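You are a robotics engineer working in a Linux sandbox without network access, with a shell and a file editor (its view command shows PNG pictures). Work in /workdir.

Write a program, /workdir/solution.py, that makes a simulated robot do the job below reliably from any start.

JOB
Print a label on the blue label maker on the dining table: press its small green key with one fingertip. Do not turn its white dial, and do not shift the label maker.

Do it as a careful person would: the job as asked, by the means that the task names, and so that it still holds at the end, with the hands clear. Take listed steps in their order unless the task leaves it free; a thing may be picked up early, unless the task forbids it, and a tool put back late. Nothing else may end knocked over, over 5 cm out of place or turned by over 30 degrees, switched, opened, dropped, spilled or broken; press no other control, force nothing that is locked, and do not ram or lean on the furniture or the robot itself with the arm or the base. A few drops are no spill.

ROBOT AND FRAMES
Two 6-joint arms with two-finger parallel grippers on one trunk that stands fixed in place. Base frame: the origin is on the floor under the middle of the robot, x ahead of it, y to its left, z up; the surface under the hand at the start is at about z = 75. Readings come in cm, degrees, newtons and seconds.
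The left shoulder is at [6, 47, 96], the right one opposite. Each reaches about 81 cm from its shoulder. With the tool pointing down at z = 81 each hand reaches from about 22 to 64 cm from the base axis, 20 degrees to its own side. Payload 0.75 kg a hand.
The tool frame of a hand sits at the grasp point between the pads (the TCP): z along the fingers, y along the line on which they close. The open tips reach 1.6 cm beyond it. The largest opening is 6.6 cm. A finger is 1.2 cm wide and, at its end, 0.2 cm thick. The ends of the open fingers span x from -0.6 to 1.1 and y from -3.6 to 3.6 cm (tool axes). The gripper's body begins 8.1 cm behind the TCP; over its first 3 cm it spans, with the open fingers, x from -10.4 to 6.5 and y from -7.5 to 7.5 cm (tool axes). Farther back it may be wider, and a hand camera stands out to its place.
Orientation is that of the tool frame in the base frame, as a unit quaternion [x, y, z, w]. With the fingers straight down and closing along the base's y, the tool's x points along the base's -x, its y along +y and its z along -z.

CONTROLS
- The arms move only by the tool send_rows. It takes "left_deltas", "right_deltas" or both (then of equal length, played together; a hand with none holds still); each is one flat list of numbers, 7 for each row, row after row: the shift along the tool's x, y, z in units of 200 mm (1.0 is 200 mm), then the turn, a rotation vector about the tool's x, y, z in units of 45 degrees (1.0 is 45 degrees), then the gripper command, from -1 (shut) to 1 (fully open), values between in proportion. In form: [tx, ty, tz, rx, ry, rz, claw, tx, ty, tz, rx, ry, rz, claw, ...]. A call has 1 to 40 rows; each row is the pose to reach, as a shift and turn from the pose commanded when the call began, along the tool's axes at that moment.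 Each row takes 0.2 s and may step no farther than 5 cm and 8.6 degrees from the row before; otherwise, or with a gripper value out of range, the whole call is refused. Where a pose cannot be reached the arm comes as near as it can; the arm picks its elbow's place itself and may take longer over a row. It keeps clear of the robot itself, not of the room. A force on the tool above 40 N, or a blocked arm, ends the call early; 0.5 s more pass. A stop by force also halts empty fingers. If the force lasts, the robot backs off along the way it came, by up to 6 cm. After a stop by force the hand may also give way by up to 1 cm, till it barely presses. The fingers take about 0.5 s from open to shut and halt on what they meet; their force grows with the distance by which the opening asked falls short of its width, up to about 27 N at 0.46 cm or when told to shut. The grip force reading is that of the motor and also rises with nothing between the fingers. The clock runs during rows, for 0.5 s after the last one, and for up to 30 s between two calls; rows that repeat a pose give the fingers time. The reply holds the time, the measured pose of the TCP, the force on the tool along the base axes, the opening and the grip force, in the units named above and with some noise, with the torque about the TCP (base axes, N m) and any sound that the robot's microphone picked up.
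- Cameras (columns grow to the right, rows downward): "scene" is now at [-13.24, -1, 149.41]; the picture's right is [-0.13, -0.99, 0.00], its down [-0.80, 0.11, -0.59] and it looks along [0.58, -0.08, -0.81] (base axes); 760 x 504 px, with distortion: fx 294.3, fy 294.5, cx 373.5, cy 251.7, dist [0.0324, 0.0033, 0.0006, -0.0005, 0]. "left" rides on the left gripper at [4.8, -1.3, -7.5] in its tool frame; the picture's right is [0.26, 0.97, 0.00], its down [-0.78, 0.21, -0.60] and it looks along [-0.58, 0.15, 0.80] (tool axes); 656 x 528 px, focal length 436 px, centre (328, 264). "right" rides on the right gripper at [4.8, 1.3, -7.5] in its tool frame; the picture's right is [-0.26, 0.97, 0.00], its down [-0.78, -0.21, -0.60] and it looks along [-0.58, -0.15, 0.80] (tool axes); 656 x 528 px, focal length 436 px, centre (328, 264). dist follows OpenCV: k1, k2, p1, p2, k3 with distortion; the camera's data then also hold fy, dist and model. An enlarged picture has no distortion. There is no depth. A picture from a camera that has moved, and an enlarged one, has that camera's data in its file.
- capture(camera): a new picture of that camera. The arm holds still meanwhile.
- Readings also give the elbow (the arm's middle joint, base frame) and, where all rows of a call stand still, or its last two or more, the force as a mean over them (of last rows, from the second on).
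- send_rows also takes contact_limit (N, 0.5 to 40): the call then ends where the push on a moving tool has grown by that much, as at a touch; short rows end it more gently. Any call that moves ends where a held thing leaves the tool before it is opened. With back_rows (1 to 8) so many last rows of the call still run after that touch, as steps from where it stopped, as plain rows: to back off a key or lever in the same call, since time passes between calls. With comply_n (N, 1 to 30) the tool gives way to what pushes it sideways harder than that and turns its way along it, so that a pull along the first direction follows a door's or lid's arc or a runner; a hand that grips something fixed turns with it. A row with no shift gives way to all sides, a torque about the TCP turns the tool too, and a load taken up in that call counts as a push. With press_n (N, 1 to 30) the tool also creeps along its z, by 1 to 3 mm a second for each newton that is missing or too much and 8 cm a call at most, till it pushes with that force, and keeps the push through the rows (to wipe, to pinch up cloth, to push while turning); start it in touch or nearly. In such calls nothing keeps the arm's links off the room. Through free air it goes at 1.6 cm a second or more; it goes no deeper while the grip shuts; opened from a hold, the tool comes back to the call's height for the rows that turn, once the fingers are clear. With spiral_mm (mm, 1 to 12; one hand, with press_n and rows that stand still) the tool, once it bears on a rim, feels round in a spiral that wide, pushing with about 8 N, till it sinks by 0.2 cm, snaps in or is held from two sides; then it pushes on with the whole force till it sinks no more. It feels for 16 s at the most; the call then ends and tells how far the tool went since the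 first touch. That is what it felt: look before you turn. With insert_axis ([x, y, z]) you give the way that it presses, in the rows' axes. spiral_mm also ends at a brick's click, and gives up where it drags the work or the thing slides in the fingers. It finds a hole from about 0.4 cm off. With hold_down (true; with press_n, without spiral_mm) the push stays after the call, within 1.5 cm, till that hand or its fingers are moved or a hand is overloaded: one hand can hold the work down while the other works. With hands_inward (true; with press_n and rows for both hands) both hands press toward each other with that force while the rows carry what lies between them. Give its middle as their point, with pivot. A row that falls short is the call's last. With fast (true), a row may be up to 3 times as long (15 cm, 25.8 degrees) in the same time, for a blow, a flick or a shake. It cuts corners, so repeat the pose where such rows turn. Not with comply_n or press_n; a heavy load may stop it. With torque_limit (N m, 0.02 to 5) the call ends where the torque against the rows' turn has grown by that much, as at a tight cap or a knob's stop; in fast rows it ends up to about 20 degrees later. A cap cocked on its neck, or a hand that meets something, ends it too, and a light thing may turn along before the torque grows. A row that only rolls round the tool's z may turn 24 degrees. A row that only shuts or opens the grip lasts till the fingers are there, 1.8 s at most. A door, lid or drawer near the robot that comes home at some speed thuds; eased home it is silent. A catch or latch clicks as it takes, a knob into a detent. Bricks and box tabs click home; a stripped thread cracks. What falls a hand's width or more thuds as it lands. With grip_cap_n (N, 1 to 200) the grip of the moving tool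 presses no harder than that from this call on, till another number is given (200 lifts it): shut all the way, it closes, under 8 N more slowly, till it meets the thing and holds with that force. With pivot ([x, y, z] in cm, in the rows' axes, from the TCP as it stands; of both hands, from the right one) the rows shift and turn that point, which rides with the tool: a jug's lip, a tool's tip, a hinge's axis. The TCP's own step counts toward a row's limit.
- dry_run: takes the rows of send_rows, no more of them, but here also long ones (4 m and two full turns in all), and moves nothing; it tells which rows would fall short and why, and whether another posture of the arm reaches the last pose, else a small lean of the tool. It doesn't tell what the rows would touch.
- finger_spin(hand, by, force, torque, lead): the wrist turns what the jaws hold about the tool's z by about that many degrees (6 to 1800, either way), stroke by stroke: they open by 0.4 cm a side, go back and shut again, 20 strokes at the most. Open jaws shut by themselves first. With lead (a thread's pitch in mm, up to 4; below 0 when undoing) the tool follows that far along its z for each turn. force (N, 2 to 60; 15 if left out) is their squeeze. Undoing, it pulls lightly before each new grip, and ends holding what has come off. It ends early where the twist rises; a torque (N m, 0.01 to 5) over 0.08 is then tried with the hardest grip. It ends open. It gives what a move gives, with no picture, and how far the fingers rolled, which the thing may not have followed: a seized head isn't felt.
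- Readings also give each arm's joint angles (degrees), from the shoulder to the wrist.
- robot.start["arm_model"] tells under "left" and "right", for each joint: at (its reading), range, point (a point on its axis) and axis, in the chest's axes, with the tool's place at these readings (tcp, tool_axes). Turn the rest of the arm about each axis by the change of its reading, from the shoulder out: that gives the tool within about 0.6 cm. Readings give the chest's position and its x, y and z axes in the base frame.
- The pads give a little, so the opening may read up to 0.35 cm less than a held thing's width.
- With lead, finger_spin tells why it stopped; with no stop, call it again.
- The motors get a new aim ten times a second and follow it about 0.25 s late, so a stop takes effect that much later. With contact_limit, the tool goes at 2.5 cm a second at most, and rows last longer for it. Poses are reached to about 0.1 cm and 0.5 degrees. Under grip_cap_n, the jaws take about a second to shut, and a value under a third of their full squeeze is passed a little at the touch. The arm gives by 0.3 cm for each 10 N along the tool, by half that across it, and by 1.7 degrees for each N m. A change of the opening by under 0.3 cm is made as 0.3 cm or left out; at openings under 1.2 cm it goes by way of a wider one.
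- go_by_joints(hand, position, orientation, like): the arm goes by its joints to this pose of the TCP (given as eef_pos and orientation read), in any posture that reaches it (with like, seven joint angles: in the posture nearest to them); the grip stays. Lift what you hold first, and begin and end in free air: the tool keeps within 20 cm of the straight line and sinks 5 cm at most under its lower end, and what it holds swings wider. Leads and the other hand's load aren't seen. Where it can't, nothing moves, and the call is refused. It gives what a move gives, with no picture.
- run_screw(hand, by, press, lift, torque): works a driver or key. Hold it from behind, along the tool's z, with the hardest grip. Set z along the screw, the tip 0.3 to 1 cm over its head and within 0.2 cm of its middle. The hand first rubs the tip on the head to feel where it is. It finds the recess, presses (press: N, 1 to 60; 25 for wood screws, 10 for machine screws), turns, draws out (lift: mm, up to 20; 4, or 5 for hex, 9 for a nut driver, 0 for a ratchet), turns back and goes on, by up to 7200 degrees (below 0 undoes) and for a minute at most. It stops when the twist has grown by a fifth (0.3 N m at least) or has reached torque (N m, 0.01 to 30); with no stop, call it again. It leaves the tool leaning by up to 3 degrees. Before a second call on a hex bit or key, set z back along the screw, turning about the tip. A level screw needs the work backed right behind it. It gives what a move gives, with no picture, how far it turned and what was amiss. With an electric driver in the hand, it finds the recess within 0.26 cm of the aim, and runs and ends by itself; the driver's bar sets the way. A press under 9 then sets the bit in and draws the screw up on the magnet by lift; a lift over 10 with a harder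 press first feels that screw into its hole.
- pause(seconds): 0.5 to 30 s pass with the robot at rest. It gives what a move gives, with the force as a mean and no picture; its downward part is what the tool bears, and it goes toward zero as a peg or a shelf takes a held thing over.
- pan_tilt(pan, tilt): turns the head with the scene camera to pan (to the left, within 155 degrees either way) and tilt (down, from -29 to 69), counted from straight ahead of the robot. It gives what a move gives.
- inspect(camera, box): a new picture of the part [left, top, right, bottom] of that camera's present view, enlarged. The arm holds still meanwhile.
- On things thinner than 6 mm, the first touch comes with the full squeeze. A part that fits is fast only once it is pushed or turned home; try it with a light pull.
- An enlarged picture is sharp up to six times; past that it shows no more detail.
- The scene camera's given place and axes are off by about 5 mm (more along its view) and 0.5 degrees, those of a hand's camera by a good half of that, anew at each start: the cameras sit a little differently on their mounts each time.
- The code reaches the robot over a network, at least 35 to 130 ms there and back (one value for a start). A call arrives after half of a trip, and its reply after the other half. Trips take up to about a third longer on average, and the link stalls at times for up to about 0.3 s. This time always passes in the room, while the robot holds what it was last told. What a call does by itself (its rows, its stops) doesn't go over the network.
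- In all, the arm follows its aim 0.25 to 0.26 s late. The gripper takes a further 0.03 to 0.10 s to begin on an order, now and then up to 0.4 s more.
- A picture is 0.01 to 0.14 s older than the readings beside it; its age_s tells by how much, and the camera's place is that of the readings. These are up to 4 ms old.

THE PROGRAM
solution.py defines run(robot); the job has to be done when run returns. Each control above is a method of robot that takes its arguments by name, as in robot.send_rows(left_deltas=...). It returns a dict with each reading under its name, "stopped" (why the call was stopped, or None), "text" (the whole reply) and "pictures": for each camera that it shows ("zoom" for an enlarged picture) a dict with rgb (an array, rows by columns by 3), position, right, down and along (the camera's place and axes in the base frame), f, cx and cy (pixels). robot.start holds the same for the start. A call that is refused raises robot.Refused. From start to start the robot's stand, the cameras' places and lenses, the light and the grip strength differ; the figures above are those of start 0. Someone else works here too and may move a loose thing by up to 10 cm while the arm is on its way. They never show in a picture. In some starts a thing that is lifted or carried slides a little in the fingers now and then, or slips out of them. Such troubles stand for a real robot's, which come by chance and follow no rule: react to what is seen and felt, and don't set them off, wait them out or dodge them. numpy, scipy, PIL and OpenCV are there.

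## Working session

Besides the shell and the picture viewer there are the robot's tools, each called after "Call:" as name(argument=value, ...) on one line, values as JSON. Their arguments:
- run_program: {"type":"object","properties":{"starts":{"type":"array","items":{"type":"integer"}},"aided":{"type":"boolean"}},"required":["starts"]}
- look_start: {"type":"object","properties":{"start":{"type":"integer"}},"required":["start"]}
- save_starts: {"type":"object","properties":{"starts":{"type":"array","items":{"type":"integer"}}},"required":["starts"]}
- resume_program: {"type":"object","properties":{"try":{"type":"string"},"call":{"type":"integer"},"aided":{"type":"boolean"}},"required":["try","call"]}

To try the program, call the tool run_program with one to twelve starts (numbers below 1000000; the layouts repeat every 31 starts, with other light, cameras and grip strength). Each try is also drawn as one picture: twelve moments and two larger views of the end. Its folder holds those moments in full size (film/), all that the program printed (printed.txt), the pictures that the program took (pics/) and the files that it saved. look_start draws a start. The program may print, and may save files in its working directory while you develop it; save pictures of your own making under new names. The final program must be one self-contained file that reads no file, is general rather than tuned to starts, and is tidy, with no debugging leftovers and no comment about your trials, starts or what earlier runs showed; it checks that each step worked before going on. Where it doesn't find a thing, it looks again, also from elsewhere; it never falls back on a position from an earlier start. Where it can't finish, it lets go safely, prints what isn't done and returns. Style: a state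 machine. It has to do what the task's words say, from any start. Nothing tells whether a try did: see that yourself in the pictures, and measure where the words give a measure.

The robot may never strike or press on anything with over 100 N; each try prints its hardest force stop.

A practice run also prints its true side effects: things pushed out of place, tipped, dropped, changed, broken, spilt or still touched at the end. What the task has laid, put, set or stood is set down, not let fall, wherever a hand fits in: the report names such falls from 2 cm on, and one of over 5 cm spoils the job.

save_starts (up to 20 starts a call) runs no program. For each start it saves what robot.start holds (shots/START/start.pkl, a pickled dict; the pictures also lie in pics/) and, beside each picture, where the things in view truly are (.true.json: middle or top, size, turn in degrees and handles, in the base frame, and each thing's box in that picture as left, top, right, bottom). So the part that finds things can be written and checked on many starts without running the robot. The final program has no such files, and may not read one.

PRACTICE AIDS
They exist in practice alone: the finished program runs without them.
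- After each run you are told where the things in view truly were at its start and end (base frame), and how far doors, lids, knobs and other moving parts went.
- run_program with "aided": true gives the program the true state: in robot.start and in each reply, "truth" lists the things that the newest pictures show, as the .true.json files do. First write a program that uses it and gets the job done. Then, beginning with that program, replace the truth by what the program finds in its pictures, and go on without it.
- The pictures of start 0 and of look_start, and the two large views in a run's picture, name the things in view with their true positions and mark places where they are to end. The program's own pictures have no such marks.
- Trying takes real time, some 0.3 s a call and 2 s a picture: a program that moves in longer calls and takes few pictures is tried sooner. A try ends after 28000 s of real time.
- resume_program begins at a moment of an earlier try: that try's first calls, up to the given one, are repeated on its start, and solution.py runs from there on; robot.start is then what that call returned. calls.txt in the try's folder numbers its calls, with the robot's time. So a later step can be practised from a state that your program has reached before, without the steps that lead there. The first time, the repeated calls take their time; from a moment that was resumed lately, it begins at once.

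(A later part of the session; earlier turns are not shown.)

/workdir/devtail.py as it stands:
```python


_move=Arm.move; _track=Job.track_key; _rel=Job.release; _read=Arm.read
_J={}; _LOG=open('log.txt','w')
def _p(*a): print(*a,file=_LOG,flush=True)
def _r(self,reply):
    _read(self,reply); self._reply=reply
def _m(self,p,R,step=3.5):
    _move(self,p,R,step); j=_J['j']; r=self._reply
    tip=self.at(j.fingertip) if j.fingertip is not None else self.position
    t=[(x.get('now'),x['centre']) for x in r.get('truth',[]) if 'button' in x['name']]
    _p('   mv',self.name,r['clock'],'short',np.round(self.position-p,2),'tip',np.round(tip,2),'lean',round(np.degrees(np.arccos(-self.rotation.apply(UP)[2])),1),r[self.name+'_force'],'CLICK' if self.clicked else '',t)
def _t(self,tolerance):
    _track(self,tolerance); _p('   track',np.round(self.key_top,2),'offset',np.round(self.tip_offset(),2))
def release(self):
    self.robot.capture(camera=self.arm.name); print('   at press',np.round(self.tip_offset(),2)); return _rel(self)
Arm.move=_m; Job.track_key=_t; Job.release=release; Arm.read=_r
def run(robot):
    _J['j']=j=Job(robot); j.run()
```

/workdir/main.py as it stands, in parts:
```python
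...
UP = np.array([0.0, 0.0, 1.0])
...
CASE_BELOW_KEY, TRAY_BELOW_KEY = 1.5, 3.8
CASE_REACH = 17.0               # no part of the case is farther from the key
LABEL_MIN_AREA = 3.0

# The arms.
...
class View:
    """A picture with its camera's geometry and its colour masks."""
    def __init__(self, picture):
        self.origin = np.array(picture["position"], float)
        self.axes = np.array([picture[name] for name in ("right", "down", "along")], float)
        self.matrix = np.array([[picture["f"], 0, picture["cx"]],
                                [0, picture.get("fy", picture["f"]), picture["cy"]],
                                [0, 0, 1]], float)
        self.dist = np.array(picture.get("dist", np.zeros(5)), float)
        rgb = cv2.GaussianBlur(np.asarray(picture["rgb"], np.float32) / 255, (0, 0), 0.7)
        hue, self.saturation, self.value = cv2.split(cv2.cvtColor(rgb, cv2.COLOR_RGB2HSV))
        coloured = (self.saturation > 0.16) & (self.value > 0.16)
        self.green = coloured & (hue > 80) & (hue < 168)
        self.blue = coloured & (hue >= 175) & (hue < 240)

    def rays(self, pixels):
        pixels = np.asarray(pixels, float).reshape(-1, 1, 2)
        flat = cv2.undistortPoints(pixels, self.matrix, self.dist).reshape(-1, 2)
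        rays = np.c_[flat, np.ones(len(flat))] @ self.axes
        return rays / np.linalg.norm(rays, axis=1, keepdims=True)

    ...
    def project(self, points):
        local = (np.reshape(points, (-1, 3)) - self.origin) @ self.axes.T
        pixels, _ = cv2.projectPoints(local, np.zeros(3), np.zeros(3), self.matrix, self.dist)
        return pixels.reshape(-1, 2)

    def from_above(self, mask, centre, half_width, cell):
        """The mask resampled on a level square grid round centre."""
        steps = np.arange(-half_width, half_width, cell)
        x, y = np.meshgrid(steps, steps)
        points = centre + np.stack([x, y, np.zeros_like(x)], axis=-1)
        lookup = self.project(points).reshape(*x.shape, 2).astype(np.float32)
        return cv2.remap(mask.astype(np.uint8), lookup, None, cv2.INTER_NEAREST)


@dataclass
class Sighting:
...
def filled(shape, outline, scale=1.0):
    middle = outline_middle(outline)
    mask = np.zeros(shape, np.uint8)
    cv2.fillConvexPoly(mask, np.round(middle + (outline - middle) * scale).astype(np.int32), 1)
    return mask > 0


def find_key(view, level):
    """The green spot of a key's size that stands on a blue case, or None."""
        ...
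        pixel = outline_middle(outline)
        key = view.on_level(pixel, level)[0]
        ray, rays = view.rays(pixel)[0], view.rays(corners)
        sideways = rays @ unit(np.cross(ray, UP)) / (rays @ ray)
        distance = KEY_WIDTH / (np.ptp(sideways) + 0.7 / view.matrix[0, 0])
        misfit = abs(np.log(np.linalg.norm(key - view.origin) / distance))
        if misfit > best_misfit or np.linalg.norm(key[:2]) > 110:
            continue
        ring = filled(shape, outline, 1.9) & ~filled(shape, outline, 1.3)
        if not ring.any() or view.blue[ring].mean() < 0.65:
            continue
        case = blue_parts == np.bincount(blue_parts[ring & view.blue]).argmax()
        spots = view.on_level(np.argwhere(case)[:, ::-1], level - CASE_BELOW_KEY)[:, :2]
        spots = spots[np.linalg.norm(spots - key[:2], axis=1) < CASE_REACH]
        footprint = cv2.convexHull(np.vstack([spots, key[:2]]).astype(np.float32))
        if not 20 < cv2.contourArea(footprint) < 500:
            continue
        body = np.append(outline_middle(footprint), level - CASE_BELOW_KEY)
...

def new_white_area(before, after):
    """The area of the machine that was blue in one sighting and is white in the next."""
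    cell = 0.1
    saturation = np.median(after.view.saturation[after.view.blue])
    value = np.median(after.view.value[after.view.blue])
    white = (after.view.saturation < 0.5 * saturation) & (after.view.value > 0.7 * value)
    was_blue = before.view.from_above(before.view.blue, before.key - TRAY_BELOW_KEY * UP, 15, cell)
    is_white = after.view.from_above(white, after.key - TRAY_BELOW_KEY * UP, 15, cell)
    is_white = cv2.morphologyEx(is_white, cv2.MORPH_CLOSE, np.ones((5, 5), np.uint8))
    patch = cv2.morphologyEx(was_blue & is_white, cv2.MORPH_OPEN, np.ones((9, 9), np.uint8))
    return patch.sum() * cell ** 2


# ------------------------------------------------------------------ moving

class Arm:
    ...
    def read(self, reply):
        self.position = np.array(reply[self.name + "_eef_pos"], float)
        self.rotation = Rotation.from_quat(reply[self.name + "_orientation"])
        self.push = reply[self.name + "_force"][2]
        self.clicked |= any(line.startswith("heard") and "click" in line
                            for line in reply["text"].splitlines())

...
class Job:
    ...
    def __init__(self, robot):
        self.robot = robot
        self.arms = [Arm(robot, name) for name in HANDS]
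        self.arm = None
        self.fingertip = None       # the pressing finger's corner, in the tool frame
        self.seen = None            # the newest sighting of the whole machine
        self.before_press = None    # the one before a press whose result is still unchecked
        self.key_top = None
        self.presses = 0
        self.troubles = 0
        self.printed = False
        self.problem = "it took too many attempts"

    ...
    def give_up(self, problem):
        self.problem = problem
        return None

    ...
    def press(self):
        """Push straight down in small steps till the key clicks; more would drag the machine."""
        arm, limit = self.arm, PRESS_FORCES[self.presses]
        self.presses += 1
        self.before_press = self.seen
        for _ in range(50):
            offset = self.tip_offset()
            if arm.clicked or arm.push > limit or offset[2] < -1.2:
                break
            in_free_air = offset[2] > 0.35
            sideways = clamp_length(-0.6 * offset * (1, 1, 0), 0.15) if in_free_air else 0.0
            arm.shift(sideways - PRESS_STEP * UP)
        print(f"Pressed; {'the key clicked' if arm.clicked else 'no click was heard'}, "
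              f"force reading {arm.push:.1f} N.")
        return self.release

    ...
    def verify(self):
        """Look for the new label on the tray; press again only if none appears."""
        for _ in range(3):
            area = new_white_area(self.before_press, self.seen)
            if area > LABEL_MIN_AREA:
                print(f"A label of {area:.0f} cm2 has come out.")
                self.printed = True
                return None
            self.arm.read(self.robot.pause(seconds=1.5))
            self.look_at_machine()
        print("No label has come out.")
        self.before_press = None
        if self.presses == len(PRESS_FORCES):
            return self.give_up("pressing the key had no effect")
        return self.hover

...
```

```bash
cd /workdir && python3 - <<'E'
s=open('main.py').read()
s=s.replace('''        coloured = (self.saturation > 0.16) & (self.value > 0.16)
        self.green = coloured & (hue > 80) & (hue < 168)
        self.blue = coloured & (hue >= 175) & (hue < 240)
''','''        overexposed = self.value > 0.97     # colours turn pale there, and at last white
        coloured = (self.saturation > np.where(overexposed, 0.06, 0.16)) & (self.value > 0.16)
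        self.green = coloured & (hue > 80) & (hue < 168)
        self.blue = coloured & (hue >= 173) & (hue < 240)
        self.washed_out = overexposed & ~coloured

    def white(self):
        """The pixels that are much paler than the picture's blue, and not much darker."""
        return ((self.saturation < 0.4 * np.median(self.saturation[self.blue]))
                & (self.value > 0.7 * np.median(self.value[self.blue])))
''')
s=s.replace('''        ring = filled(shape, outline, 1.9) & ~filled(shape, outline, 1.3)
''','''        ring = filled(shape, outline, 1.9) & ~filled(shape, outline, 1.3) & ~view.washed_out
''')
old=s[s.index("    saturation = np.median(after.view.saturation"):s.index("    is_white = cv2.morphologyEx(is_white")]
new='''    blue, white = before.view.blue & ~before.view.white(), after.view.white()
    was_blue = before.view.from_above(blue, before.key - TRAY_BELOW_KEY * UP, 15, cell)
    is_white = after.view.from_above(white, after.key - TRAY_BELOW_KEY * UP, 15, cell)
'''
s=s.replace(old,new)
open('main.py','w').write(s)
E
cat > gain.py <<'E'
import json,glob,numpy as np,cv2,sys
from PIL import Image
import main as N, main_v3 as O
from multiprocessing import Pool
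def load(f,g):
    p=json.load(open(f[:-4]+'.json')); p['rgb']=np.clip(np.array(Image.open(f).convert('RGB'))*g,0,255).astype(np.uint8); return p
G=(0.5,1.0,1.15,1.3,1.45,1.6)
def job(d):
    fs=[f for f in sorted(glob.glob(d+'/pics/*.png')) if 'scene' not in f and '000_' not in f and 'zoom' not in f]
    ref=[O.find_key(O.View(load(f,1)),79.4) or N.find_key(N.View(load(f,1)),79.4) for f in fs]
    out={}
    for nm,M in (('old',O),('new',N)):
        for g in G:
            S=[M.find_key(M.View(load(f,g)),79.4) for f in fs]
            miss=sum(s is None for s in S)
            e=[np.linalg.norm(s.key_by_size-r.key_by_size) for s,r in zip(S,ref) if s and r and np.linalg.norm(r.key_by_size-r.view.origin)<15]
            b=[np.linalg.norm(s.body-r.body) for s,r in ((S[0],ref[0]),(S[-1],ref[-1])) if s and r]
            pos=M.new_white_area(S[0],S[-1]) if S[0] and S[-1] else np.nan
            s2=M.find_key(M.View(load(fs[0],g*1.08)),79.4)
            neg=M.new_white_area(S[0],s2) if S[0] and s2 else np.nan
            out[nm,g]=(miss,max(e,default=np.nan),max(b,default=np.nan),pos,neg)
    return d,out
if __name__=='__main__':
    cv2.setNumThreads(1)
    R=Pool(4).map(job,sorted(glob.glob('runs/01[2356]_*')))
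    for nm in ('old','new'):
        for g in G:
            A=np.array([o[nm,g] for d,o in R])
            print(nm,g,'runs with a miss',(A[:,0]>0).sum(),'size err max %.2f'%np.nanmax(A[:,1]),'body %.1f'%np.nanmax(A[:,2]),'label min %.1f (<3: %d)'%(np.nanmin(A[:,3]),(A[:,3]<3).sum()),'no-label max %.1f (>3: %d)'%(np.nanmax(A[:,4]),(A[:,4]>3).sum()))
    for d,o in R:
        if '606060' in d:
            for k,v in o.items(): print(k,np.round(v,2))
E
nproc; time python3 gain.py 2>&1 | grep -v Warn
```

```text
2
old 0.5 runs with a miss 1 size err max 0.16 body 2.0 label min 13.3 (<3: 0) no-label max 0.9 (>3: 0)
old 1.0 runs with a miss 1 size err max 0.00 body 0.0 label min 13.3 (<3: 0) no-label max 1.1 (>3: 0)
old 1.15 runs with a miss 1 size err max 0.06 body 0.2 label min 11.5 (<3: 0) no-label max 0.0 (>3: 0)
old 1.3 runs with a miss 4 size err max 0.14 body 0.1 label min 13.5 (<3: 0) no-label max 5.4 (>3: 1)
old 1.45 runs with a miss 7 size err max 0.18 body 0.1 label min 11.5 (<3: 0) no-label max 2.8 (>3: 0)
old 1.6 runs with a miss 17 size err max 0.26 body 4.0 label min 2.6 (<3: 1) no-label max 13.0 (>3: 2)
new 0.5 runs with a miss 1 size err max 0.16 body 2.0 label min 12.6 (<3: 0) no-label max 0.0 (>3: 0)
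new 1.0 runs with a miss 0 size err max 0.00 body 0.0 label min 12.7 (<3: 0) no-label max 0.0 (>3: 0)
new 1.15 runs with a miss 0 size err max 0.06 body 0.0 label min 12.1 (<3: 0) no-label max 79.6 (>3: 2)
new 1.3 runs with a miss 1 size err max 0.14 body 0.6 label min 10.9 (<3: 0) no-label max 12.5 (>3: 3)
new 1.45 runs with a miss 1 size err max 0.30 body 2.9 label min 0.0 (<3: 1) no-label max 89.2 (>3: 5)
new 1.6 runs with a miss 3 size err max 0.56 body 2.8 label min 0.0 (<3: 4) no-label max 35.3 (>3: 8)
('old', 0.5) [ 2.    0.    0.   17.76  0.  ]
('old', 1.0) [ 2.    0.    0.   17.69   nan]
('old', 1.15) [7.   0.03  nan  nan  nan]
('old', 1.3) [ 8. nan nan nan nan]
('old', 1.45) [ 8. nan nan nan nan]
('old', 1.6) [ 8. nan nan nan nan]
('new', 0.5) [ 2.    0.    0.   17.36  0.  ]
('new', 1.0) [ 0.    0.    0.04 17.37  0.  ]
('new', 1.15) [0.000e+00 3.000e-02 4.000e-02 1.727e+01 7.957e+01]
('new', 1.3) [6.   0.03 0.6   nan  nan]
('new', 1.45) [7.   0.01  nan  nan  nan]
('new', 1.6) [7.   0.12  nan  nan  nan]
real	2m37.385s
user	5m6.723s
sys	0m2.435s
```

```bash
cd /workdir && python3 - <<'E'
s=open('main.py').read()
old=s[s.index("        overexposed = self.value > 0.97"):s.index("    def rays(self, pixels):")]
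new='''        vivid = (self.saturation > 0.16) & (self.value > 0.16)
        overexposed = self.value > 0.97     # colours turn pale there, and at last white
        coloured = vivid | (overexposed & (self.saturation > 0.06))
        self.green = coloured & (hue > 80) & (hue < 168)
        self.blue = coloured & (hue >= 173) & (hue < 240)
        self.vivid_blue = self.blue & vivid
        self.washed_out = overexposed & ~coloured

'''
s=s.replace(old,new)
old=s[s.index("def new_white_area(before, after):"):s.index("    is_white = cv2.morphologyEx(is_white")]
new='''def new_white_area(before, after):
    """The area of the machine that was blue in one sighting and is white in the next."""
    cell, earlier, later = 0.1, before.view, after.view
    if not later.vivid_blue.any():
        return 0.0
    white = ((later.saturation < 0.5 * np.median(later.saturation[later.vivid_blue]))
             & (later.value > 0.7 * np.median(later.value[later.vivid_blue])))
    was_blue = earlier.from_above(earlier.vivid_blue, before.key - TRAY_BELOW_KEY * UP, 15, cell)
    is_white = later.from_above(white, after.key - TRAY_BELOW_KEY * UP, 15, cell)
'''
s=s.replace(old,new)
s=s.replace('''        self.presses = 0
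        self.troubles = 0
''','''        self.presses = 0
        self.key_clicked = False
        self.troubles = 0
''')
s=s.replace('''        print(f"Pressed; {'the key clicked' if arm.clicked''','''        self.key_clicked = arm.clicked
        print(f"Pressed; {'the key clicked' if arm.clicked''')
s=s.replace('''"""Look for the new label on the tray; press again only if none appears."""''','''"""Look for the new label on the tray; press again only with neither label nor click."""''')
s=s.replace('''        print("No label has come out.")
        self.before_press = None
''','''        if self.key_clicked:
            return self.give_up("the key did click, so it is not pressed again")
        print("No label has come out.")
        self.before_press = None
''')
open('main.py','w').write(s)
E
diff main_v3.py main.py; sed -i "s/for nm,M in (('old',O),('new',N)):/for nm,M in (('new',N),):/; s/for nm in ('old','new'):/for nm in ('new',):/" gain.py; python3 gain.py 2>&1 | grep -v Warn; cp main.py solution.py; python3 offl.py | tail -3
```

```text
73c73,75
<         coloured = (self.saturation > 0.16) & (self.value > 0.16)
---
>         vivid = (self.saturation > 0.16) & (self.value > 0.16)
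>         overexposed = self.value > 0.97     # colours turn pale there, and at last white
>         coloured = vivid | (overexposed & (self.saturation > 0.06))
75c77,79
<         self.blue = coloured & (hue >= 175) & (hue < 240)
---
>         self.blue = coloured & (hue >= 173) & (hue < 240)
>         self.vivid_blue = self.blue & vivid
>         self.washed_out = overexposed & ~coloured
142c146
<         ring = filled(shape, outline, 1.9) & ~filled(shape, outline, 1.3)
---
>         ring = filled(shape, outline, 1.9) & ~filled(shape, outline, 1.3) & ~view.washed_out
200,205c204,210
<     cell = 0.1
<     saturation = np.median(after.view.saturation[after.view.blue])
<     value = np.median(after.view.value[after.view.blue])
<     white = (after.view.saturation < 0.5 * saturation) & (after.view.value > 0.7 * value)
<     was_blue = before.view.from_above(before.view.blue, before.key - TRAY_BELOW_KEY * UP, 15, cell)
<     is_white = after.view.from_above(white, after.key - TRAY_BELOW_KEY * UP, 15, cell)
---
>     cell, earlier, later = 0.1, before.view, after.view
>     if not later.vivid_blue.any():
>         return 0.0
>     white = ((later.saturation < 0.5 * np.median(later.saturation[later.vivid_blue]))
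>              & (later.value > 0.7 * np.median(later.value[later.vivid_blue])))
>     was_blue = earlier.from_above(earlier.vivid_blue, before.key - TRAY_BELOW_KEY * UP, 15, cell)
>     is_white = later.from_above(white, after.key - TRAY_BELOW_KEY * UP, 15, cell)
343a349
>         self.key_clicked = False
492a499
>         self.key_clicked = arm.clicked
504c511
<         """Look for the new label on the tray; press again only if none appears."""
---
>         """Look for the new label on the tray; press again only with neither label nor click."""
512a520,521
>         if self.key_clicked:
>             return self.give_up("the key did click, so it is not pressed again")
new 0.5 runs with a miss 1 size err max 0.16 body 2.0 label min 13.3 (<3: 0) no-label max 0.9 (>3: 0)
new 1.0 runs with a miss 0 size err max 0.00 body 0.0 label min 13.3 (<3: 0) no-label max 1.3 (>3: 0)
new 1.15 runs with a miss 0 size err max 0.06 body 0.0 label min 0.0 (<3: 1) no-label max 11.1 (>3: 1)
new 1.3 runs with a miss 1 size err max 0.14 body 0.6 label min 0.0 (<3: 1) no-label max 71.4 (>3: 4)
new 1.45 runs with a miss 1 size err max 0.30 body 2.9 label min 0.0 (<3: 5) no-label max 25.2 (>3: 4)
new 1.6 runs with a miss 3 size err max 0.56 body 2.8 label min 0.0 (<3: 8) no-label max 62.3 (>3: 8)
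('new', 0.5) [ 2.    0.    0.   17.76  0.  ]
('new', 1.0) [ 0.    0.    0.04 17.69  1.33]
('new', 1.15) [ 0.    0.03  0.04  0.   11.12]
('new', 1.3) [6.   0.03 0.6   nan  nan]
('new', 1.45) [7.   0.01  nan  nan  nan]
('new', 1.6) [7.   0.12  nan  nan  nan]
40 [ 0.   -0.02  0.    1.02  3.37 -1.5 ] [0.93 0.53 0.   1.04 0.56 0.  ] [1.83 1.24 0.   3.1  4.7  1.5 ] {('left', None), ('right', None), ('scene', 'radial')} 1.1505684852600098
left 40 [-0.12  0.06  0.  ] [0.28 0.16 0.36] 0.8675073695451417
right 40 [-0.03  0.1   0.02] [0.24 0.19 0.3 ] 0.8855659397422004
```

```bash
cd /workdir && python3 - <<'E'
s=open('main.py').read()
old=s[s.index("        vivid = (self.saturation"):s.index("    def rays(self, pixels):")]
new='''        overexposed = self.value > 0.97     # colours turn pale there, and at last white
        coloured = (self.saturation > np.where(overexposed, 0.06, 0.16)) & (self.value > 0.16)
        self.green = coloured & (hue > 80) & (hue < 168)
        self.blue = coloured & (hue >= 173) & (hue < 240)
        self.washed_out = overexposed & ~coloured

'''
s=s.replace(old,new)
old=s[s.index("    def from_above(self"):s.index("@dataclass")]
new='''    def from_above(self, centre, half_width):
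        """Blueness, saturation and value, resampled on a level square grid round centre."""
        steps = np.arange(-half_width, half_width, GRID_CELL)
        x, y = np.meshgrid(steps, steps)
        points = centre + np.stack([x, y, np.zeros_like(x)], axis=-1)
        lookup = self.project(points).reshape(*x.shape, 2).astype(np.float32)
        return [cv2.remap(layer.astype(np.float32), lookup, None, cv2.INTER_NEAREST)
                for layer in (self.blue, self.saturation, self.value)]


'''
s=s.replace(old,new)
old=s[s.index("def new_white_area(before, after):"):s.index("# ------------------------------------------------------------------ moving")]
new='''def new_white_area(before, after):
    """The area of the machine that was blue in one sighting and is white in the next."""
    (was_blue, old_saturation, old_value), (_, saturation, value) = (
        sighting.view.from_above(sighting.key - TRAY_BELOW_KEY * UP, CASE_REACH)
        for sighting in (before, after))
    patch = (was_blue > 0) & (saturation < 0.45 * old_saturation) & (value > 0.7 * old_value)
    patch = cv2.morphologyEx(patch.astype(np.uint8), cv2.MORPH_CLOSE, np.ones((5, 5), np.uint8))
    patch = cv2.morphologyEx(patch, cv2.MORPH_OPEN, np.ones((9, 9), np.uint8))
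    return patch.sum() * GRID_CELL ** 2


'''
s=s.replace(old,new)
s=s.replace("LABEL_MIN_AREA = 3.0\n","LABEL_MIN_AREA = 4.0\nGRID_CELL = 0.1                 # of the view from above in which the label is sought\n")
open('main.py','w').write(s)
E
sed -i 's/(<3: %d)/(<4: %d)/; s/(>3: %d)/(>4: %d)/; s/A\[:,3\]<3/A[:,3]<4/; s/A\[:,4\]>3/A[:,4]>4/' gain.py; python3 gain.py 2>&1 | grep -v Warn
cat > neg.py <<'E'
import glob,main as N
from gain import load
for d in ('runs/011_start1','runs/011_start2','runs/011_start3','runs/007_start1','runs/007_start2'):
    S=[(f[-13:],N.find_key(N.View(load(f,1)),79.4)) for f in sorted(glob.glob(d+'/pics/*.png')) if 'scene' not in f and '000_' not in f and 'zoom' not in f]
    S=[(f,s) for f,s in S if s and s.view.origin[2]>97]
    print(d,[(f,round(float(N.new_white_area(S[0][1],s)),1)) for f,s in S[1:]])
E
python3 neg.py
```

```text
new 0.5 runs with a miss 1 size err max 0.16 body 2.0 label min 13.4 (<4: 0) no-label max 0.0 (>4: 0)
new 1.0 runs with a miss 0 size err max 0.00 body 0.0 label min 13.4 (<4: 0) no-label max 11.7 (>4: 1)
new 1.15 runs with a miss 0 size err max 0.06 body 0.0 label min 13.4 (<4: 0) no-label max 92.8 (>4: 3)
new 1.3 runs with a miss 1 size err max 0.14 body 0.6 label min 11.6 (<4: 0) no-label max 24.2 (>4: 3)
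new 1.45 runs with a miss 1 size err max 0.30 body 2.9 label min 0.0 (<4: 1) no-label max 96.7 (>4: 7)
new 1.6 runs with a miss 3 size err max 0.56 body 2.8 label min 0.0 (<4: 4) no-label max 57.9 (>4: 9)
('new', 0.5) [ 2.    0.    0.   17.42  0.  ]
('new', 1.0) [ 0.    0.    0.04 17.43  0.  ]
('new', 1.15) [0.000e+00 3.000e-02 4.000e-02 1.761e+01 9.278e+01]
('new', 1.3) [6.   0.03 0.6   nan  nan]
('new', 1.45) [7.   0.01  nan  nan  nan]
('new', 1.6) [7.   0.12  nan  nan  nan]
runs/011_start1 [('/017_left.png', 0.0), ('/020_left.png', 0.0), ('/022_left.png', 0.0), ('/024_left.png', 0.0), ('/051_left.png', 15.3)]
runs/011_start2 [('018_right.png', 0.0), ('020_right.png', 0.0), ('022_right.png', 0.0), ('025_right.png', 0.0), ('051_right.png', 15.1)]
runs/011_start3 []
runs/007_start1 [('/021_left.png', 0.0), ('/048_left.png', 14.4)]
runs/007_start2 [('021_right.png', 0.0), ('049_right.png', 14.3)]
```

```bash
cd /workdir && cat > neg2.py <<'E'
import glob,numpy as np,cv2,main as N
from gain import load
from PIL import Image
T=[]
for d in sorted(glob.glob('runs/01[2356]_*')):
    f=[f for f in sorted(glob.glob(d+'/pics/*.png')) if 'scene' not in f and '000_' not in f and 'zoom' not in f][0]
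    for g in (1.0,1.15):
        p=load(f,g); a=N.find_key(N.View(p),79.4); b=N.find_key(N.View(load(f,g*1.08)),79.4)
        if a and b and (x:=N.new_white_area(a,b))>4:
            print(d,g,round(x,1),a.body.round(1)); im=p['rgb'].copy(); m=a.view.blue&(b.view.saturation<0.45*a.view.saturation); im[m]=(255,0,0); T.append(im)
Image.fromarray(np.hstack(T)).resize((400*len(T),322)).save('t.png')
E
python3 neg2.py
```

```text
runs/016_start150151 1.0 11.7 [52.7  1.4 77.9]
runs/016_start314159 1.15 12.6 [58.4 13.4 77.9]
runs/016_start606060 1.15 92.8 [53.9  5.2 77.9]
runs/016_start64206 1.15 10.5 [58.6 13.9 77.9]
```

View /workdir/t.png

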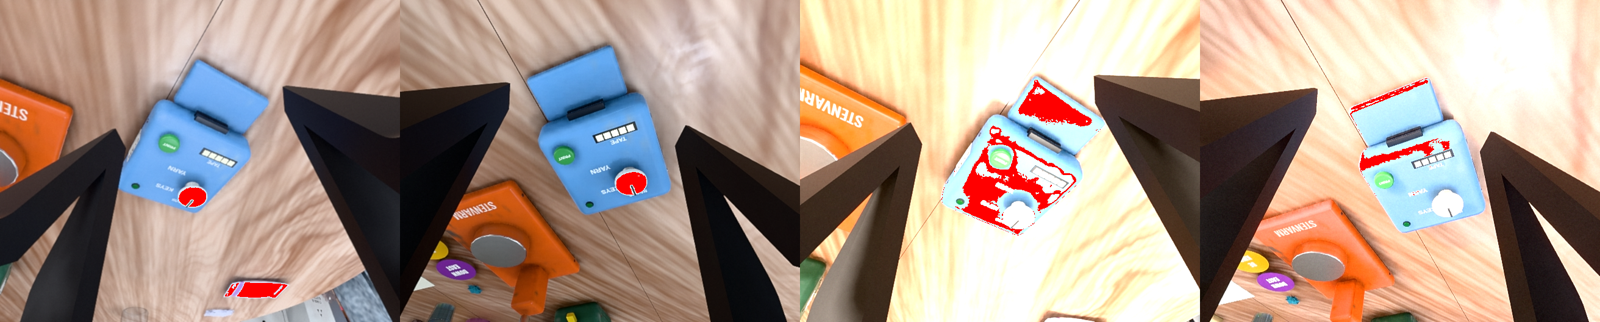

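```bash
cd /workdir && python3 - <<'E'
s=open('main.py').read()
s=s.replace('''    patch = (was_blue > 0) & (saturation < 0.45 * old_saturation) & (value > 0.7 * old_value)
''','''    much_paler = saturation < np.minimum(0.45 * old_saturation, old_saturation - 0.15)
    patch = (was_blue > 0) & much_paler & (value > 0.7 * old_value)
''')
open('main.py','w').write(s)
E
python3 gain.py 2>&1 | grep -v Warn; python3 neg.py; cat main.py devtail.py > solution.py
```

```text
new 0.5 runs with a miss 1 size err max 0.16 body 2.0 label min 13.2 (<4: 0) no-label max 0.0 (>4: 0)
new 1.0 runs with a miss 0 size err max 0.00 body 0.0 label min 13.2 (<4: 0) no-label max 0.0 (>4: 0)
new 1.15 runs with a miss 0 size err max 0.06 body 0.0 label min 0.0 (<4: 1) no-label max 0.0 (>4: 0)
new 1.3 runs with a miss 1 size err max 0.14 body 0.6 label min 0.0 (<4: 1) no-label max 0.0 (>4: 0)
new 1.45 runs with a miss 1 size err max 0.30 body 2.9 label min 0.0 (<4: 5) no-label max 0.0 (>4: 0)
new 1.6 runs with a miss 3 size err max 0.56 body 2.8 label min 0.0 (<4: 7) no-label max 0.0 (>4: 0)
('new', 0.5) [ 2.    0.    0.   17.14  0.  ]
('new', 1.0) [ 0.    0.    0.04 17.17  0.  ]
('new', 1.15) [0.   0.03 0.04 0.   0.  ]
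('new', 1.3) [6.   0.03 0.6   nan  nan]
('new', 1.45) [7.   0.01  nan  nan  nan]
('new', 1.6) [7.   0.12  nan  nan  nan]
runs/011_start1 [('/017_left.png', 0.0), ('/020_left.png', 0.0), ('/022_left.png', 0.0), ('/024_left.png', 0.0), ('/051_left.png', 15.2)]
runs/011_start2 [('018_right.png', 0.0), ('020_right.png', 0.0), ('022_right.png', 0.0), ('025_right.png', 0.0), ('051_right.png', 14.9)]
runs/011_start3 []
runs/007_start1 [('/021_left.png', 0.0), ('/048_left.png', 14.3)]
runs/007_start2 [('021_right.png', 0.0), ('049_right.png', 14.2)]
```

Call:
run_program(starts=[606060,64206], aided=true)

```text
start 606060: the program ran to its end; ended at 27 s after 26 calls; force stops 0; side effects: none; picture: runs/017_start606060/film.png
truly, at the start (base frame, cm): label maker print button middle [51.5, -0.5, 79.4], slid to -0.0 (shut 0.0, open 0.3); label word dial middle [56.5, 5.0, 80.3], turned to 0.0 degrees (shut 0.0, open 120.0); badge press lever middle [68.9, -17.0, 95.2], turned to -0.0 degrees (shut 0.0, open 78.0); badge blank middle [55.0, -30.5, 75.4], turned -90.0 degrees; label maker middle [53.0, 3.0, 77.0], turned -90.0 degrees; rubber stamp middle [55.0, -41.0, 78.1], turned -90.0 degrees; badge blank middle [62.2, -30.5, 75.4], turned -90.0 degrees; badge press middle [66.0, -17.0, 79.1], turned -90.0 degrees; badge blank middle [69.4, -30.5, 75.4], turned -90.0 degrees; ink pad middle [55.0, -49.0, 75.7], turned 0.0 degrees
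truly, at the end (base frame, cm): label maker print button middle [51.5, -0.5, 79.4], slid to -0.0 (shut 0.0, open 0.3); label word dial middle [56.5, 5.0, 80.3], turned to 0.0 degrees (shut 0.0, open 120.0); badge blank middle [55.0, -30.5, 75.4], turned -90.0 degrees; label maker middle [53.0, 3.0, 77.0], turned -90.0 degrees; rubber stamp middle [55.0, -41.0, 78.1], turned -90.0 degrees; badge press lever middle [68.9, -17.0, 95.2], turned to -0.0 degrees (shut 0.0, open 78.0); badge blank middle [62.2, -30.5, 75.4], turned -90.0 degrees
truly, parts that move: label maker print button slides from 0 (shut) to 3 (open) mm: -0 at the start, -0 to 1.9 on the way, -0 at the end; label word dial turns from 0 (shut) to 120 (open) degrees: 0 at the start, 0 to 0 on the way, 0 at the end; badge press lever turns from 0 (shut) to 78 (open) degrees: -0 at the start, -0 to -0 on the way, -0 at the end; crank lantern switch turns from 0 (shut) to 44 (open) degrees: -0 at the start, -0 to -0 on the way, -0 at the end
Key at [51.4  0.1 80.7]; the right fingertip is 0.9 cm over it and 0.1 cm to the side.
Pressed; the key clicked, force reading 7.0 N.
   at press [ 0.34  0.3  -0.34]
A label of 17 cm2 has come out.
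Done: the label is printed.

start 64206: the program ran to its end; ended at 26 s after 27 calls; force stops 0; side effects: none; picture: runs/017_start64206/film.png
truly, at the start (base frame, cm): label maker print button middle [56.5, 9.5, 79.4], slid to -0.0 (shut 0.0, open 0.3); label word dial middle [61.5, 15.0, 80.3], turned to 0.0 degrees (shut 0.0, open 120.0); badge blank middle [60.0, -20.5, 75.4], turned -90.0 degrees; label maker middle [58.0, 13.0, 77.0], turned -90.0 degrees; badge press lever middle [73.9, -7.0, 95.2], turned to -0.0 degrees (shut 0.0, open 78.0); badge blank middle [67.2, -20.5, 75.4], turned -90.0 degrees; badge press middle [71.0, -7.0, 79.1], turned -90.0 degrees; rubber stamp middle [60.0, -31.0, 78.1], turned -90.0 degrees; badge blank middle [74.4, -20.5, 75.4], turned -90.0 degrees; ink pad middle [60.0, -39.0, 75.7], turned 0.0 degrees
truly, at the end (base frame, cm): label maker print button middle [56.5, 9.5, 79.4], slid to -0.0 (shut 0.0, open 0.3); label word dial middle [61.5, 15.0, 80.3], turned to 0.0 degrees (shut 0.0, open 120.0); label maker middle [58.0, 13.0, 77.0], turned -90.0 degrees; rubber stamp middle [60.0, -31.0, 78.1], turned -90.0 degrees; badge blank middle [60.0, -20.5, 75.4], turned -90.0 degrees; ink pad middle [60.0, -39.0, 75.7], turned 0.0 degrees
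truly, parts that move: label maker print button slides from 0 (shut) to 3 (open) mm: -0 at the start, -0 to 3 on the way, -0 at the end; label word dial turns from 0 (shut) to 120 (open) degrees: 0 at the start, 0 to 0 on the way, 0 at the end; badge press lever turns from 0 (shut) to 78 (open) degrees: -0 at the start, -0 to -0 on the way, -0 at the end; crank lantern switch turns from 0 (shut) to 44 (open) degrees: -0 at the start, -0 to -0 on the way, -0 at the end
Key at [56.4  9.6 79.8]; the left fingertip is 1.1 cm over it and 0.1 cm to the side.
Pressed; the key clicked, force reading 7.6 N.
   at press [ 0.15 -0.1  -0.27]
A label of 15 cm2 has come out.
Done: the label is printed.
```

```bash
cd /workdir && cp main.py solution.py && python3 -c "import solution" && awk 'length>101{print FILENAME": "FNR}' solution.py; grep -n "open(\|truth\|DEV\|dev" solution.py; sed -n '58,215p' solution.py; sed -n '/def press/,$p' solution.py
```

```text
# ------------------------------------------------------------------ seeing

class View:
    """A picture with its camera's geometry and its colour masks."""

    def __init__(self, picture):
        self.origin = np.array(picture["position"], float)
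        self.axes = np.array([picture[name] for name in ("right", "down", "along")], float)
        self.matrix = np.array([[picture["f"], 0, picture["cx"]],
                                [0, picture.get("fy", picture["f"]), picture["cy"]],
                                [0, 0, 1]], float)
        self.dist = np.array(picture.get("dist", np.zeros(5)), float)
        rgb = cv2.GaussianBlur(np.asarray(picture["rgb"], np.float32) / 255, (0, 0), 0.7)
        hue, self.saturation, self.value = cv2.split(cv2.cvtColor(rgb, cv2.COLOR_RGB2HSV))
        overexposed = self.value > 0.97     # colours turn pale there, and at last white
        coloured = (self.saturation > np.where(overexposed, 0.06, 0.16)) & (self.value > 0.16)
        self.green = coloured & (hue > 80) & (hue < 168)
        self.blue = coloured & (hue >= 173) & (hue < 240)
        self.washed_out = overexposed & ~coloured

    def rays(self, pixels):
        pixels = np.asarray(pixels, float).reshape(-1, 1, 2)
        flat = cv2.undistortPoints(pixels, self.matrix, self.dist).reshape(-1, 2)
        rays = np.c_[flat, np.ones(len(flat))] @ self.axes
        return rays / np.linalg.norm(rays, axis=1, keepdims=True)

    def on_level(self, pixels, z):
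        """Where the pixels' rays meet the level z; far away if they never do."""
        rays = self.rays(pixels)
        return self.origin + rays * ((z - self.origin[2]) / np.minimum(rays[:, 2:], -1e-3))

    def project(self, points):
        local = (np.reshape(points, (-1, 3)) - self.origin) @ self.axes.T
        pixels, _ = cv2.projectPoints(local, np.zeros(3), np.zeros(3), self.matrix, self.dist)
        return pixels.reshape(-1, 2)

    def from_above(self, centre, half_width):
        """Blueness, saturation and value, resampled on a level square grid round centre."""
        steps = np.arange(-half_width, half_width, GRID_CELL)
        x, y = np.meshgrid(steps, steps)
        points = centre + np.stack([x, y, np.zeros_like(x)], axis=-1)
        lookup = self.project(points).reshape(*x.shape, 2).astype(np.float32)
        return [cv2.remap(layer.astype(np.float32), lookup, None, cv2.INTER_NEAREST)
                for layer in (self.blue, self.saturation, self.value)]


@dataclass
class Sighting:
    view: View
    key: np.ndarray             # the key's middle, on the level that was assumed
    key_by_size: np.ndarray     # the same by its apparent width, for close views
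    body: np.ndarray            # the middle of the blue case


def outline_middle(outline):
    moments = cv2.moments(outline)
    return np.array([moments["m10"], moments["m01"]]) / moments["m00"]


def filled(shape, outline, scale=1.0):
    middle = outline_middle(outline)
    mask = np.zeros(shape, np.uint8)
    cv2.fillConvexPoly(mask, np.round(middle + (outline - middle) * scale).astype(np.int32), 1)
    return mask > 0


def find_key(view, level):
    """The green spot of a key's size that stands on a blue case, or None."""
    shape = view.green.shape
    _, blue_parts = cv2.connectedComponents(view.blue.astype(np.uint8))
    outlines, _ = cv2.findContours(view.green.astype(np.uint8), cv2.RETR_EXTERNAL,
                                   cv2.CHAIN_APPROX_SIMPLE)
    best, best_misfit = None, 0.45
    for outline in map(cv2.convexHull, outlines):
        corners = outline.reshape(-1, 2)
        cut_off = corners.min() < 1 or (corners.max(axis=0) > np.array(shape[::-1]) - 2).any()
        if cut_off or cv2.contourArea(outline) < 6:
            continue
        pixel = outline_middle(outline)
        key = view.on_level(pixel, level)[0]
        ray, rays = view.rays(pixel)[0], view.rays(corners)
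        sideways = rays @ unit(np.cross(ray, UP)) / (rays @ ray)
        distance = KEY_WIDTH / (np.ptp(sideways) + 0.7 / view.matrix[0, 0])
        misfit = abs(np.log(np.linalg.norm(key - view.origin) / distance))
        if misfit > best_misfit or np.linalg.norm(key[:2]) > 110:
            continue
        ring = filled(shape, outline, 1.9) & ~filled(shape, outline, 1.3) & ~view.washed_out
        if not ring.any() or view.blue[ring].mean() < 0.65:
            continue
        case = blue_parts == np.bincount(blue_parts[ring & view.blue]).argmax()
        spots = view.on_level(np.argwhere(case)[:, ::-1], level - CASE_BELOW_KEY)[:, :2]
        spots = spots[np.linalg.norm(spots - key[:2], axis=1) < CASE_REACH]
        footprint = cv2.convexHull(np.vstack([spots, key[:2]]).astype(np.float32))
        if not 20 < cv2.contourArea(footprint) < 500:
            continue
        body = np.append(outline_middle(footprint), level - CASE_BELOW_KEY)
        best, best_misfit = Sighting(view, key, view.origin + distance * ray, body), misfit
    return best


def find_finger_corner(view, expected, outward):
    """The pixel of a dark fingertip's corner near the expected one, or None."""
    half = 55
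    corner = np.round(expected).astype(int) - half
    if corner.min() < 0:
        return None
    window = view.value[corner[1]:corner[1] + 2 * half, corner[0]:corner[0] + 2 * half]
    finger, background = np.percentile(window, (8, 75))
    dark = (window < finger + 0.35 * (background - finger)).astype(np.uint8)
    dark = cv2.morphologyEx(dark, cv2.MORPH_OPEN, np.ones((3, 3), np.uint8))
    outlines, _ = cv2.findContours(dark, cv2.RETR_EXTERNAL, cv2.CHAIN_APPROX_NONE)
    if not outlines:
        return None
    points = max(outlines, key=cv2.contourArea).reshape(-1, 2)
    tip = points[np.argmax(points @ outward)]
    return corner + tip if np.abs(tip - half).max() < half - 5 else None


def nearest_point(origins, rays, weights):
    """The point closest to some lines, and its distance from each."""
    across = [np.eye(3) - np.outer(ray, ray) for ray in rays]
    point = np.linalg.solve(sum(w * a for w, a in zip(weights, across)),
                            sum(w * a @ o for w, a, o in zip(weights, across, origins)))
    return point, np.array([np.linalg.norm(a @ (point - o)) for a, o in zip(across, origins)])


def mount_error(view, position, rotation):
    """How far a hand camera sits from its given place (tool frame), by the two fingertips."""
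    corners, rays = [], []
    for side in (-1, 1):
        corner = position + rotation.apply(np.multiply(FINGER_CORNER, (1, side, 1)))
        expected, beyond = view.project([corner, corner + rotation.apply([0.2, -0.1 * side, 0.1])])
        pixel = find_finger_corner(view, expected, beyond - expected)
        if pixel is None:
            return None
        corners.append(corner)
        rays.append(view.rays(pixel)[0])
    origin, misses = nearest_point(corners, rays, (1, 1))
    error = rotation.inv().apply(origin - view.origin)
    return error if misses.max() < 0.08 and np.linalg.norm(error) < 1.4 else None


def new_white_area(before, after):
    """The area of the machine that was blue in one sighting and is white in the next."""
    (was_blue, old_saturation, old_value), (_, saturation, value) = (
        sighting.view.from_above(sighting.key - TRAY_BELOW_KEY * UP, CASE_REACH)
        for sighting in (before, after))
    much_paler = saturation < np.minimum(0.45 * old_saturation, old_saturation - 0.15)
    patch = (was_blue > 0) & much_paler & (value > 0.7 * old_value)
    patch = cv2.morphologyEx(patch.astype(np.uint8), cv2.MORPH_CLOSE, np.ones((5, 5), np.uint8))
    patch = cv2.morphologyEx(patch, cv2.MORPH_OPEN, np.ones((9, 9), np.uint8))
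    return patch.sum() * GRID_CELL ** 2


# ------------------------------------------------------------------ moving

    def press(self):
        """Push straight down in small steps till the key clicks; more would drag the machine."""
        arm, limit = self.arm, PRESS_FORCES[self.presses]
        self.presses += 1
        self.before_press = self.seen
        for _ in range(50):
            offset = self.tip_offset()
            if arm.clicked or arm.push > limit or offset[2] < -1.2:
                break
            in_free_air = offset[2] > 0.35
            sideways = clamp_length(-0.6 * offset * (1, 1, 0), 0.15) if in_free_air else 0.0
            arm.shift(sideways - PRESS_STEP * UP)
        self.key_clicked = arm.clicked
        print(f"Pressed; {'the key clicked' if arm.clicked else 'no click was heard'}, "
              f"force reading {arm.push:.1f} N.")
        return self.release

    def release(self):
        self.arm.rise_clear()
        if self.tip_offset()[2] < 1.5:
            raise Trouble("the fingertip has not left the key")
        return self.stage

    def verify(self):
        """Look for the new label on the tray; press again only with neither label nor click."""
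        for _ in range(3):
            area = new_white_area(self.before_press, self.seen)
            if area > LABEL_MIN_AREA:
                print(f"A label of {area:.0f} cm2 has come out.")
                self.printed = True
                return None
            self.arm.read(self.robot.pause(seconds=1.5))
            self.look_at_machine()
        if self.key_clicked:
            return self.give_up("the key did click, so it is not pressed again")
        print("No label has come out.")
        self.before_press = None
        if self.presses == len(PRESS_FORCES):
            return self.give_up("pressing the key had no effect")
        return self.hover

    def withdraw(self):
        for arm in self.arms:
            try:
                arm.park()
            except (Trouble, self.robot.Refused) as trouble:
                print(f"Not done: drawing the {arm.name} hand back; {trouble}.")


def run(robot):
    Job(robot).run()
```

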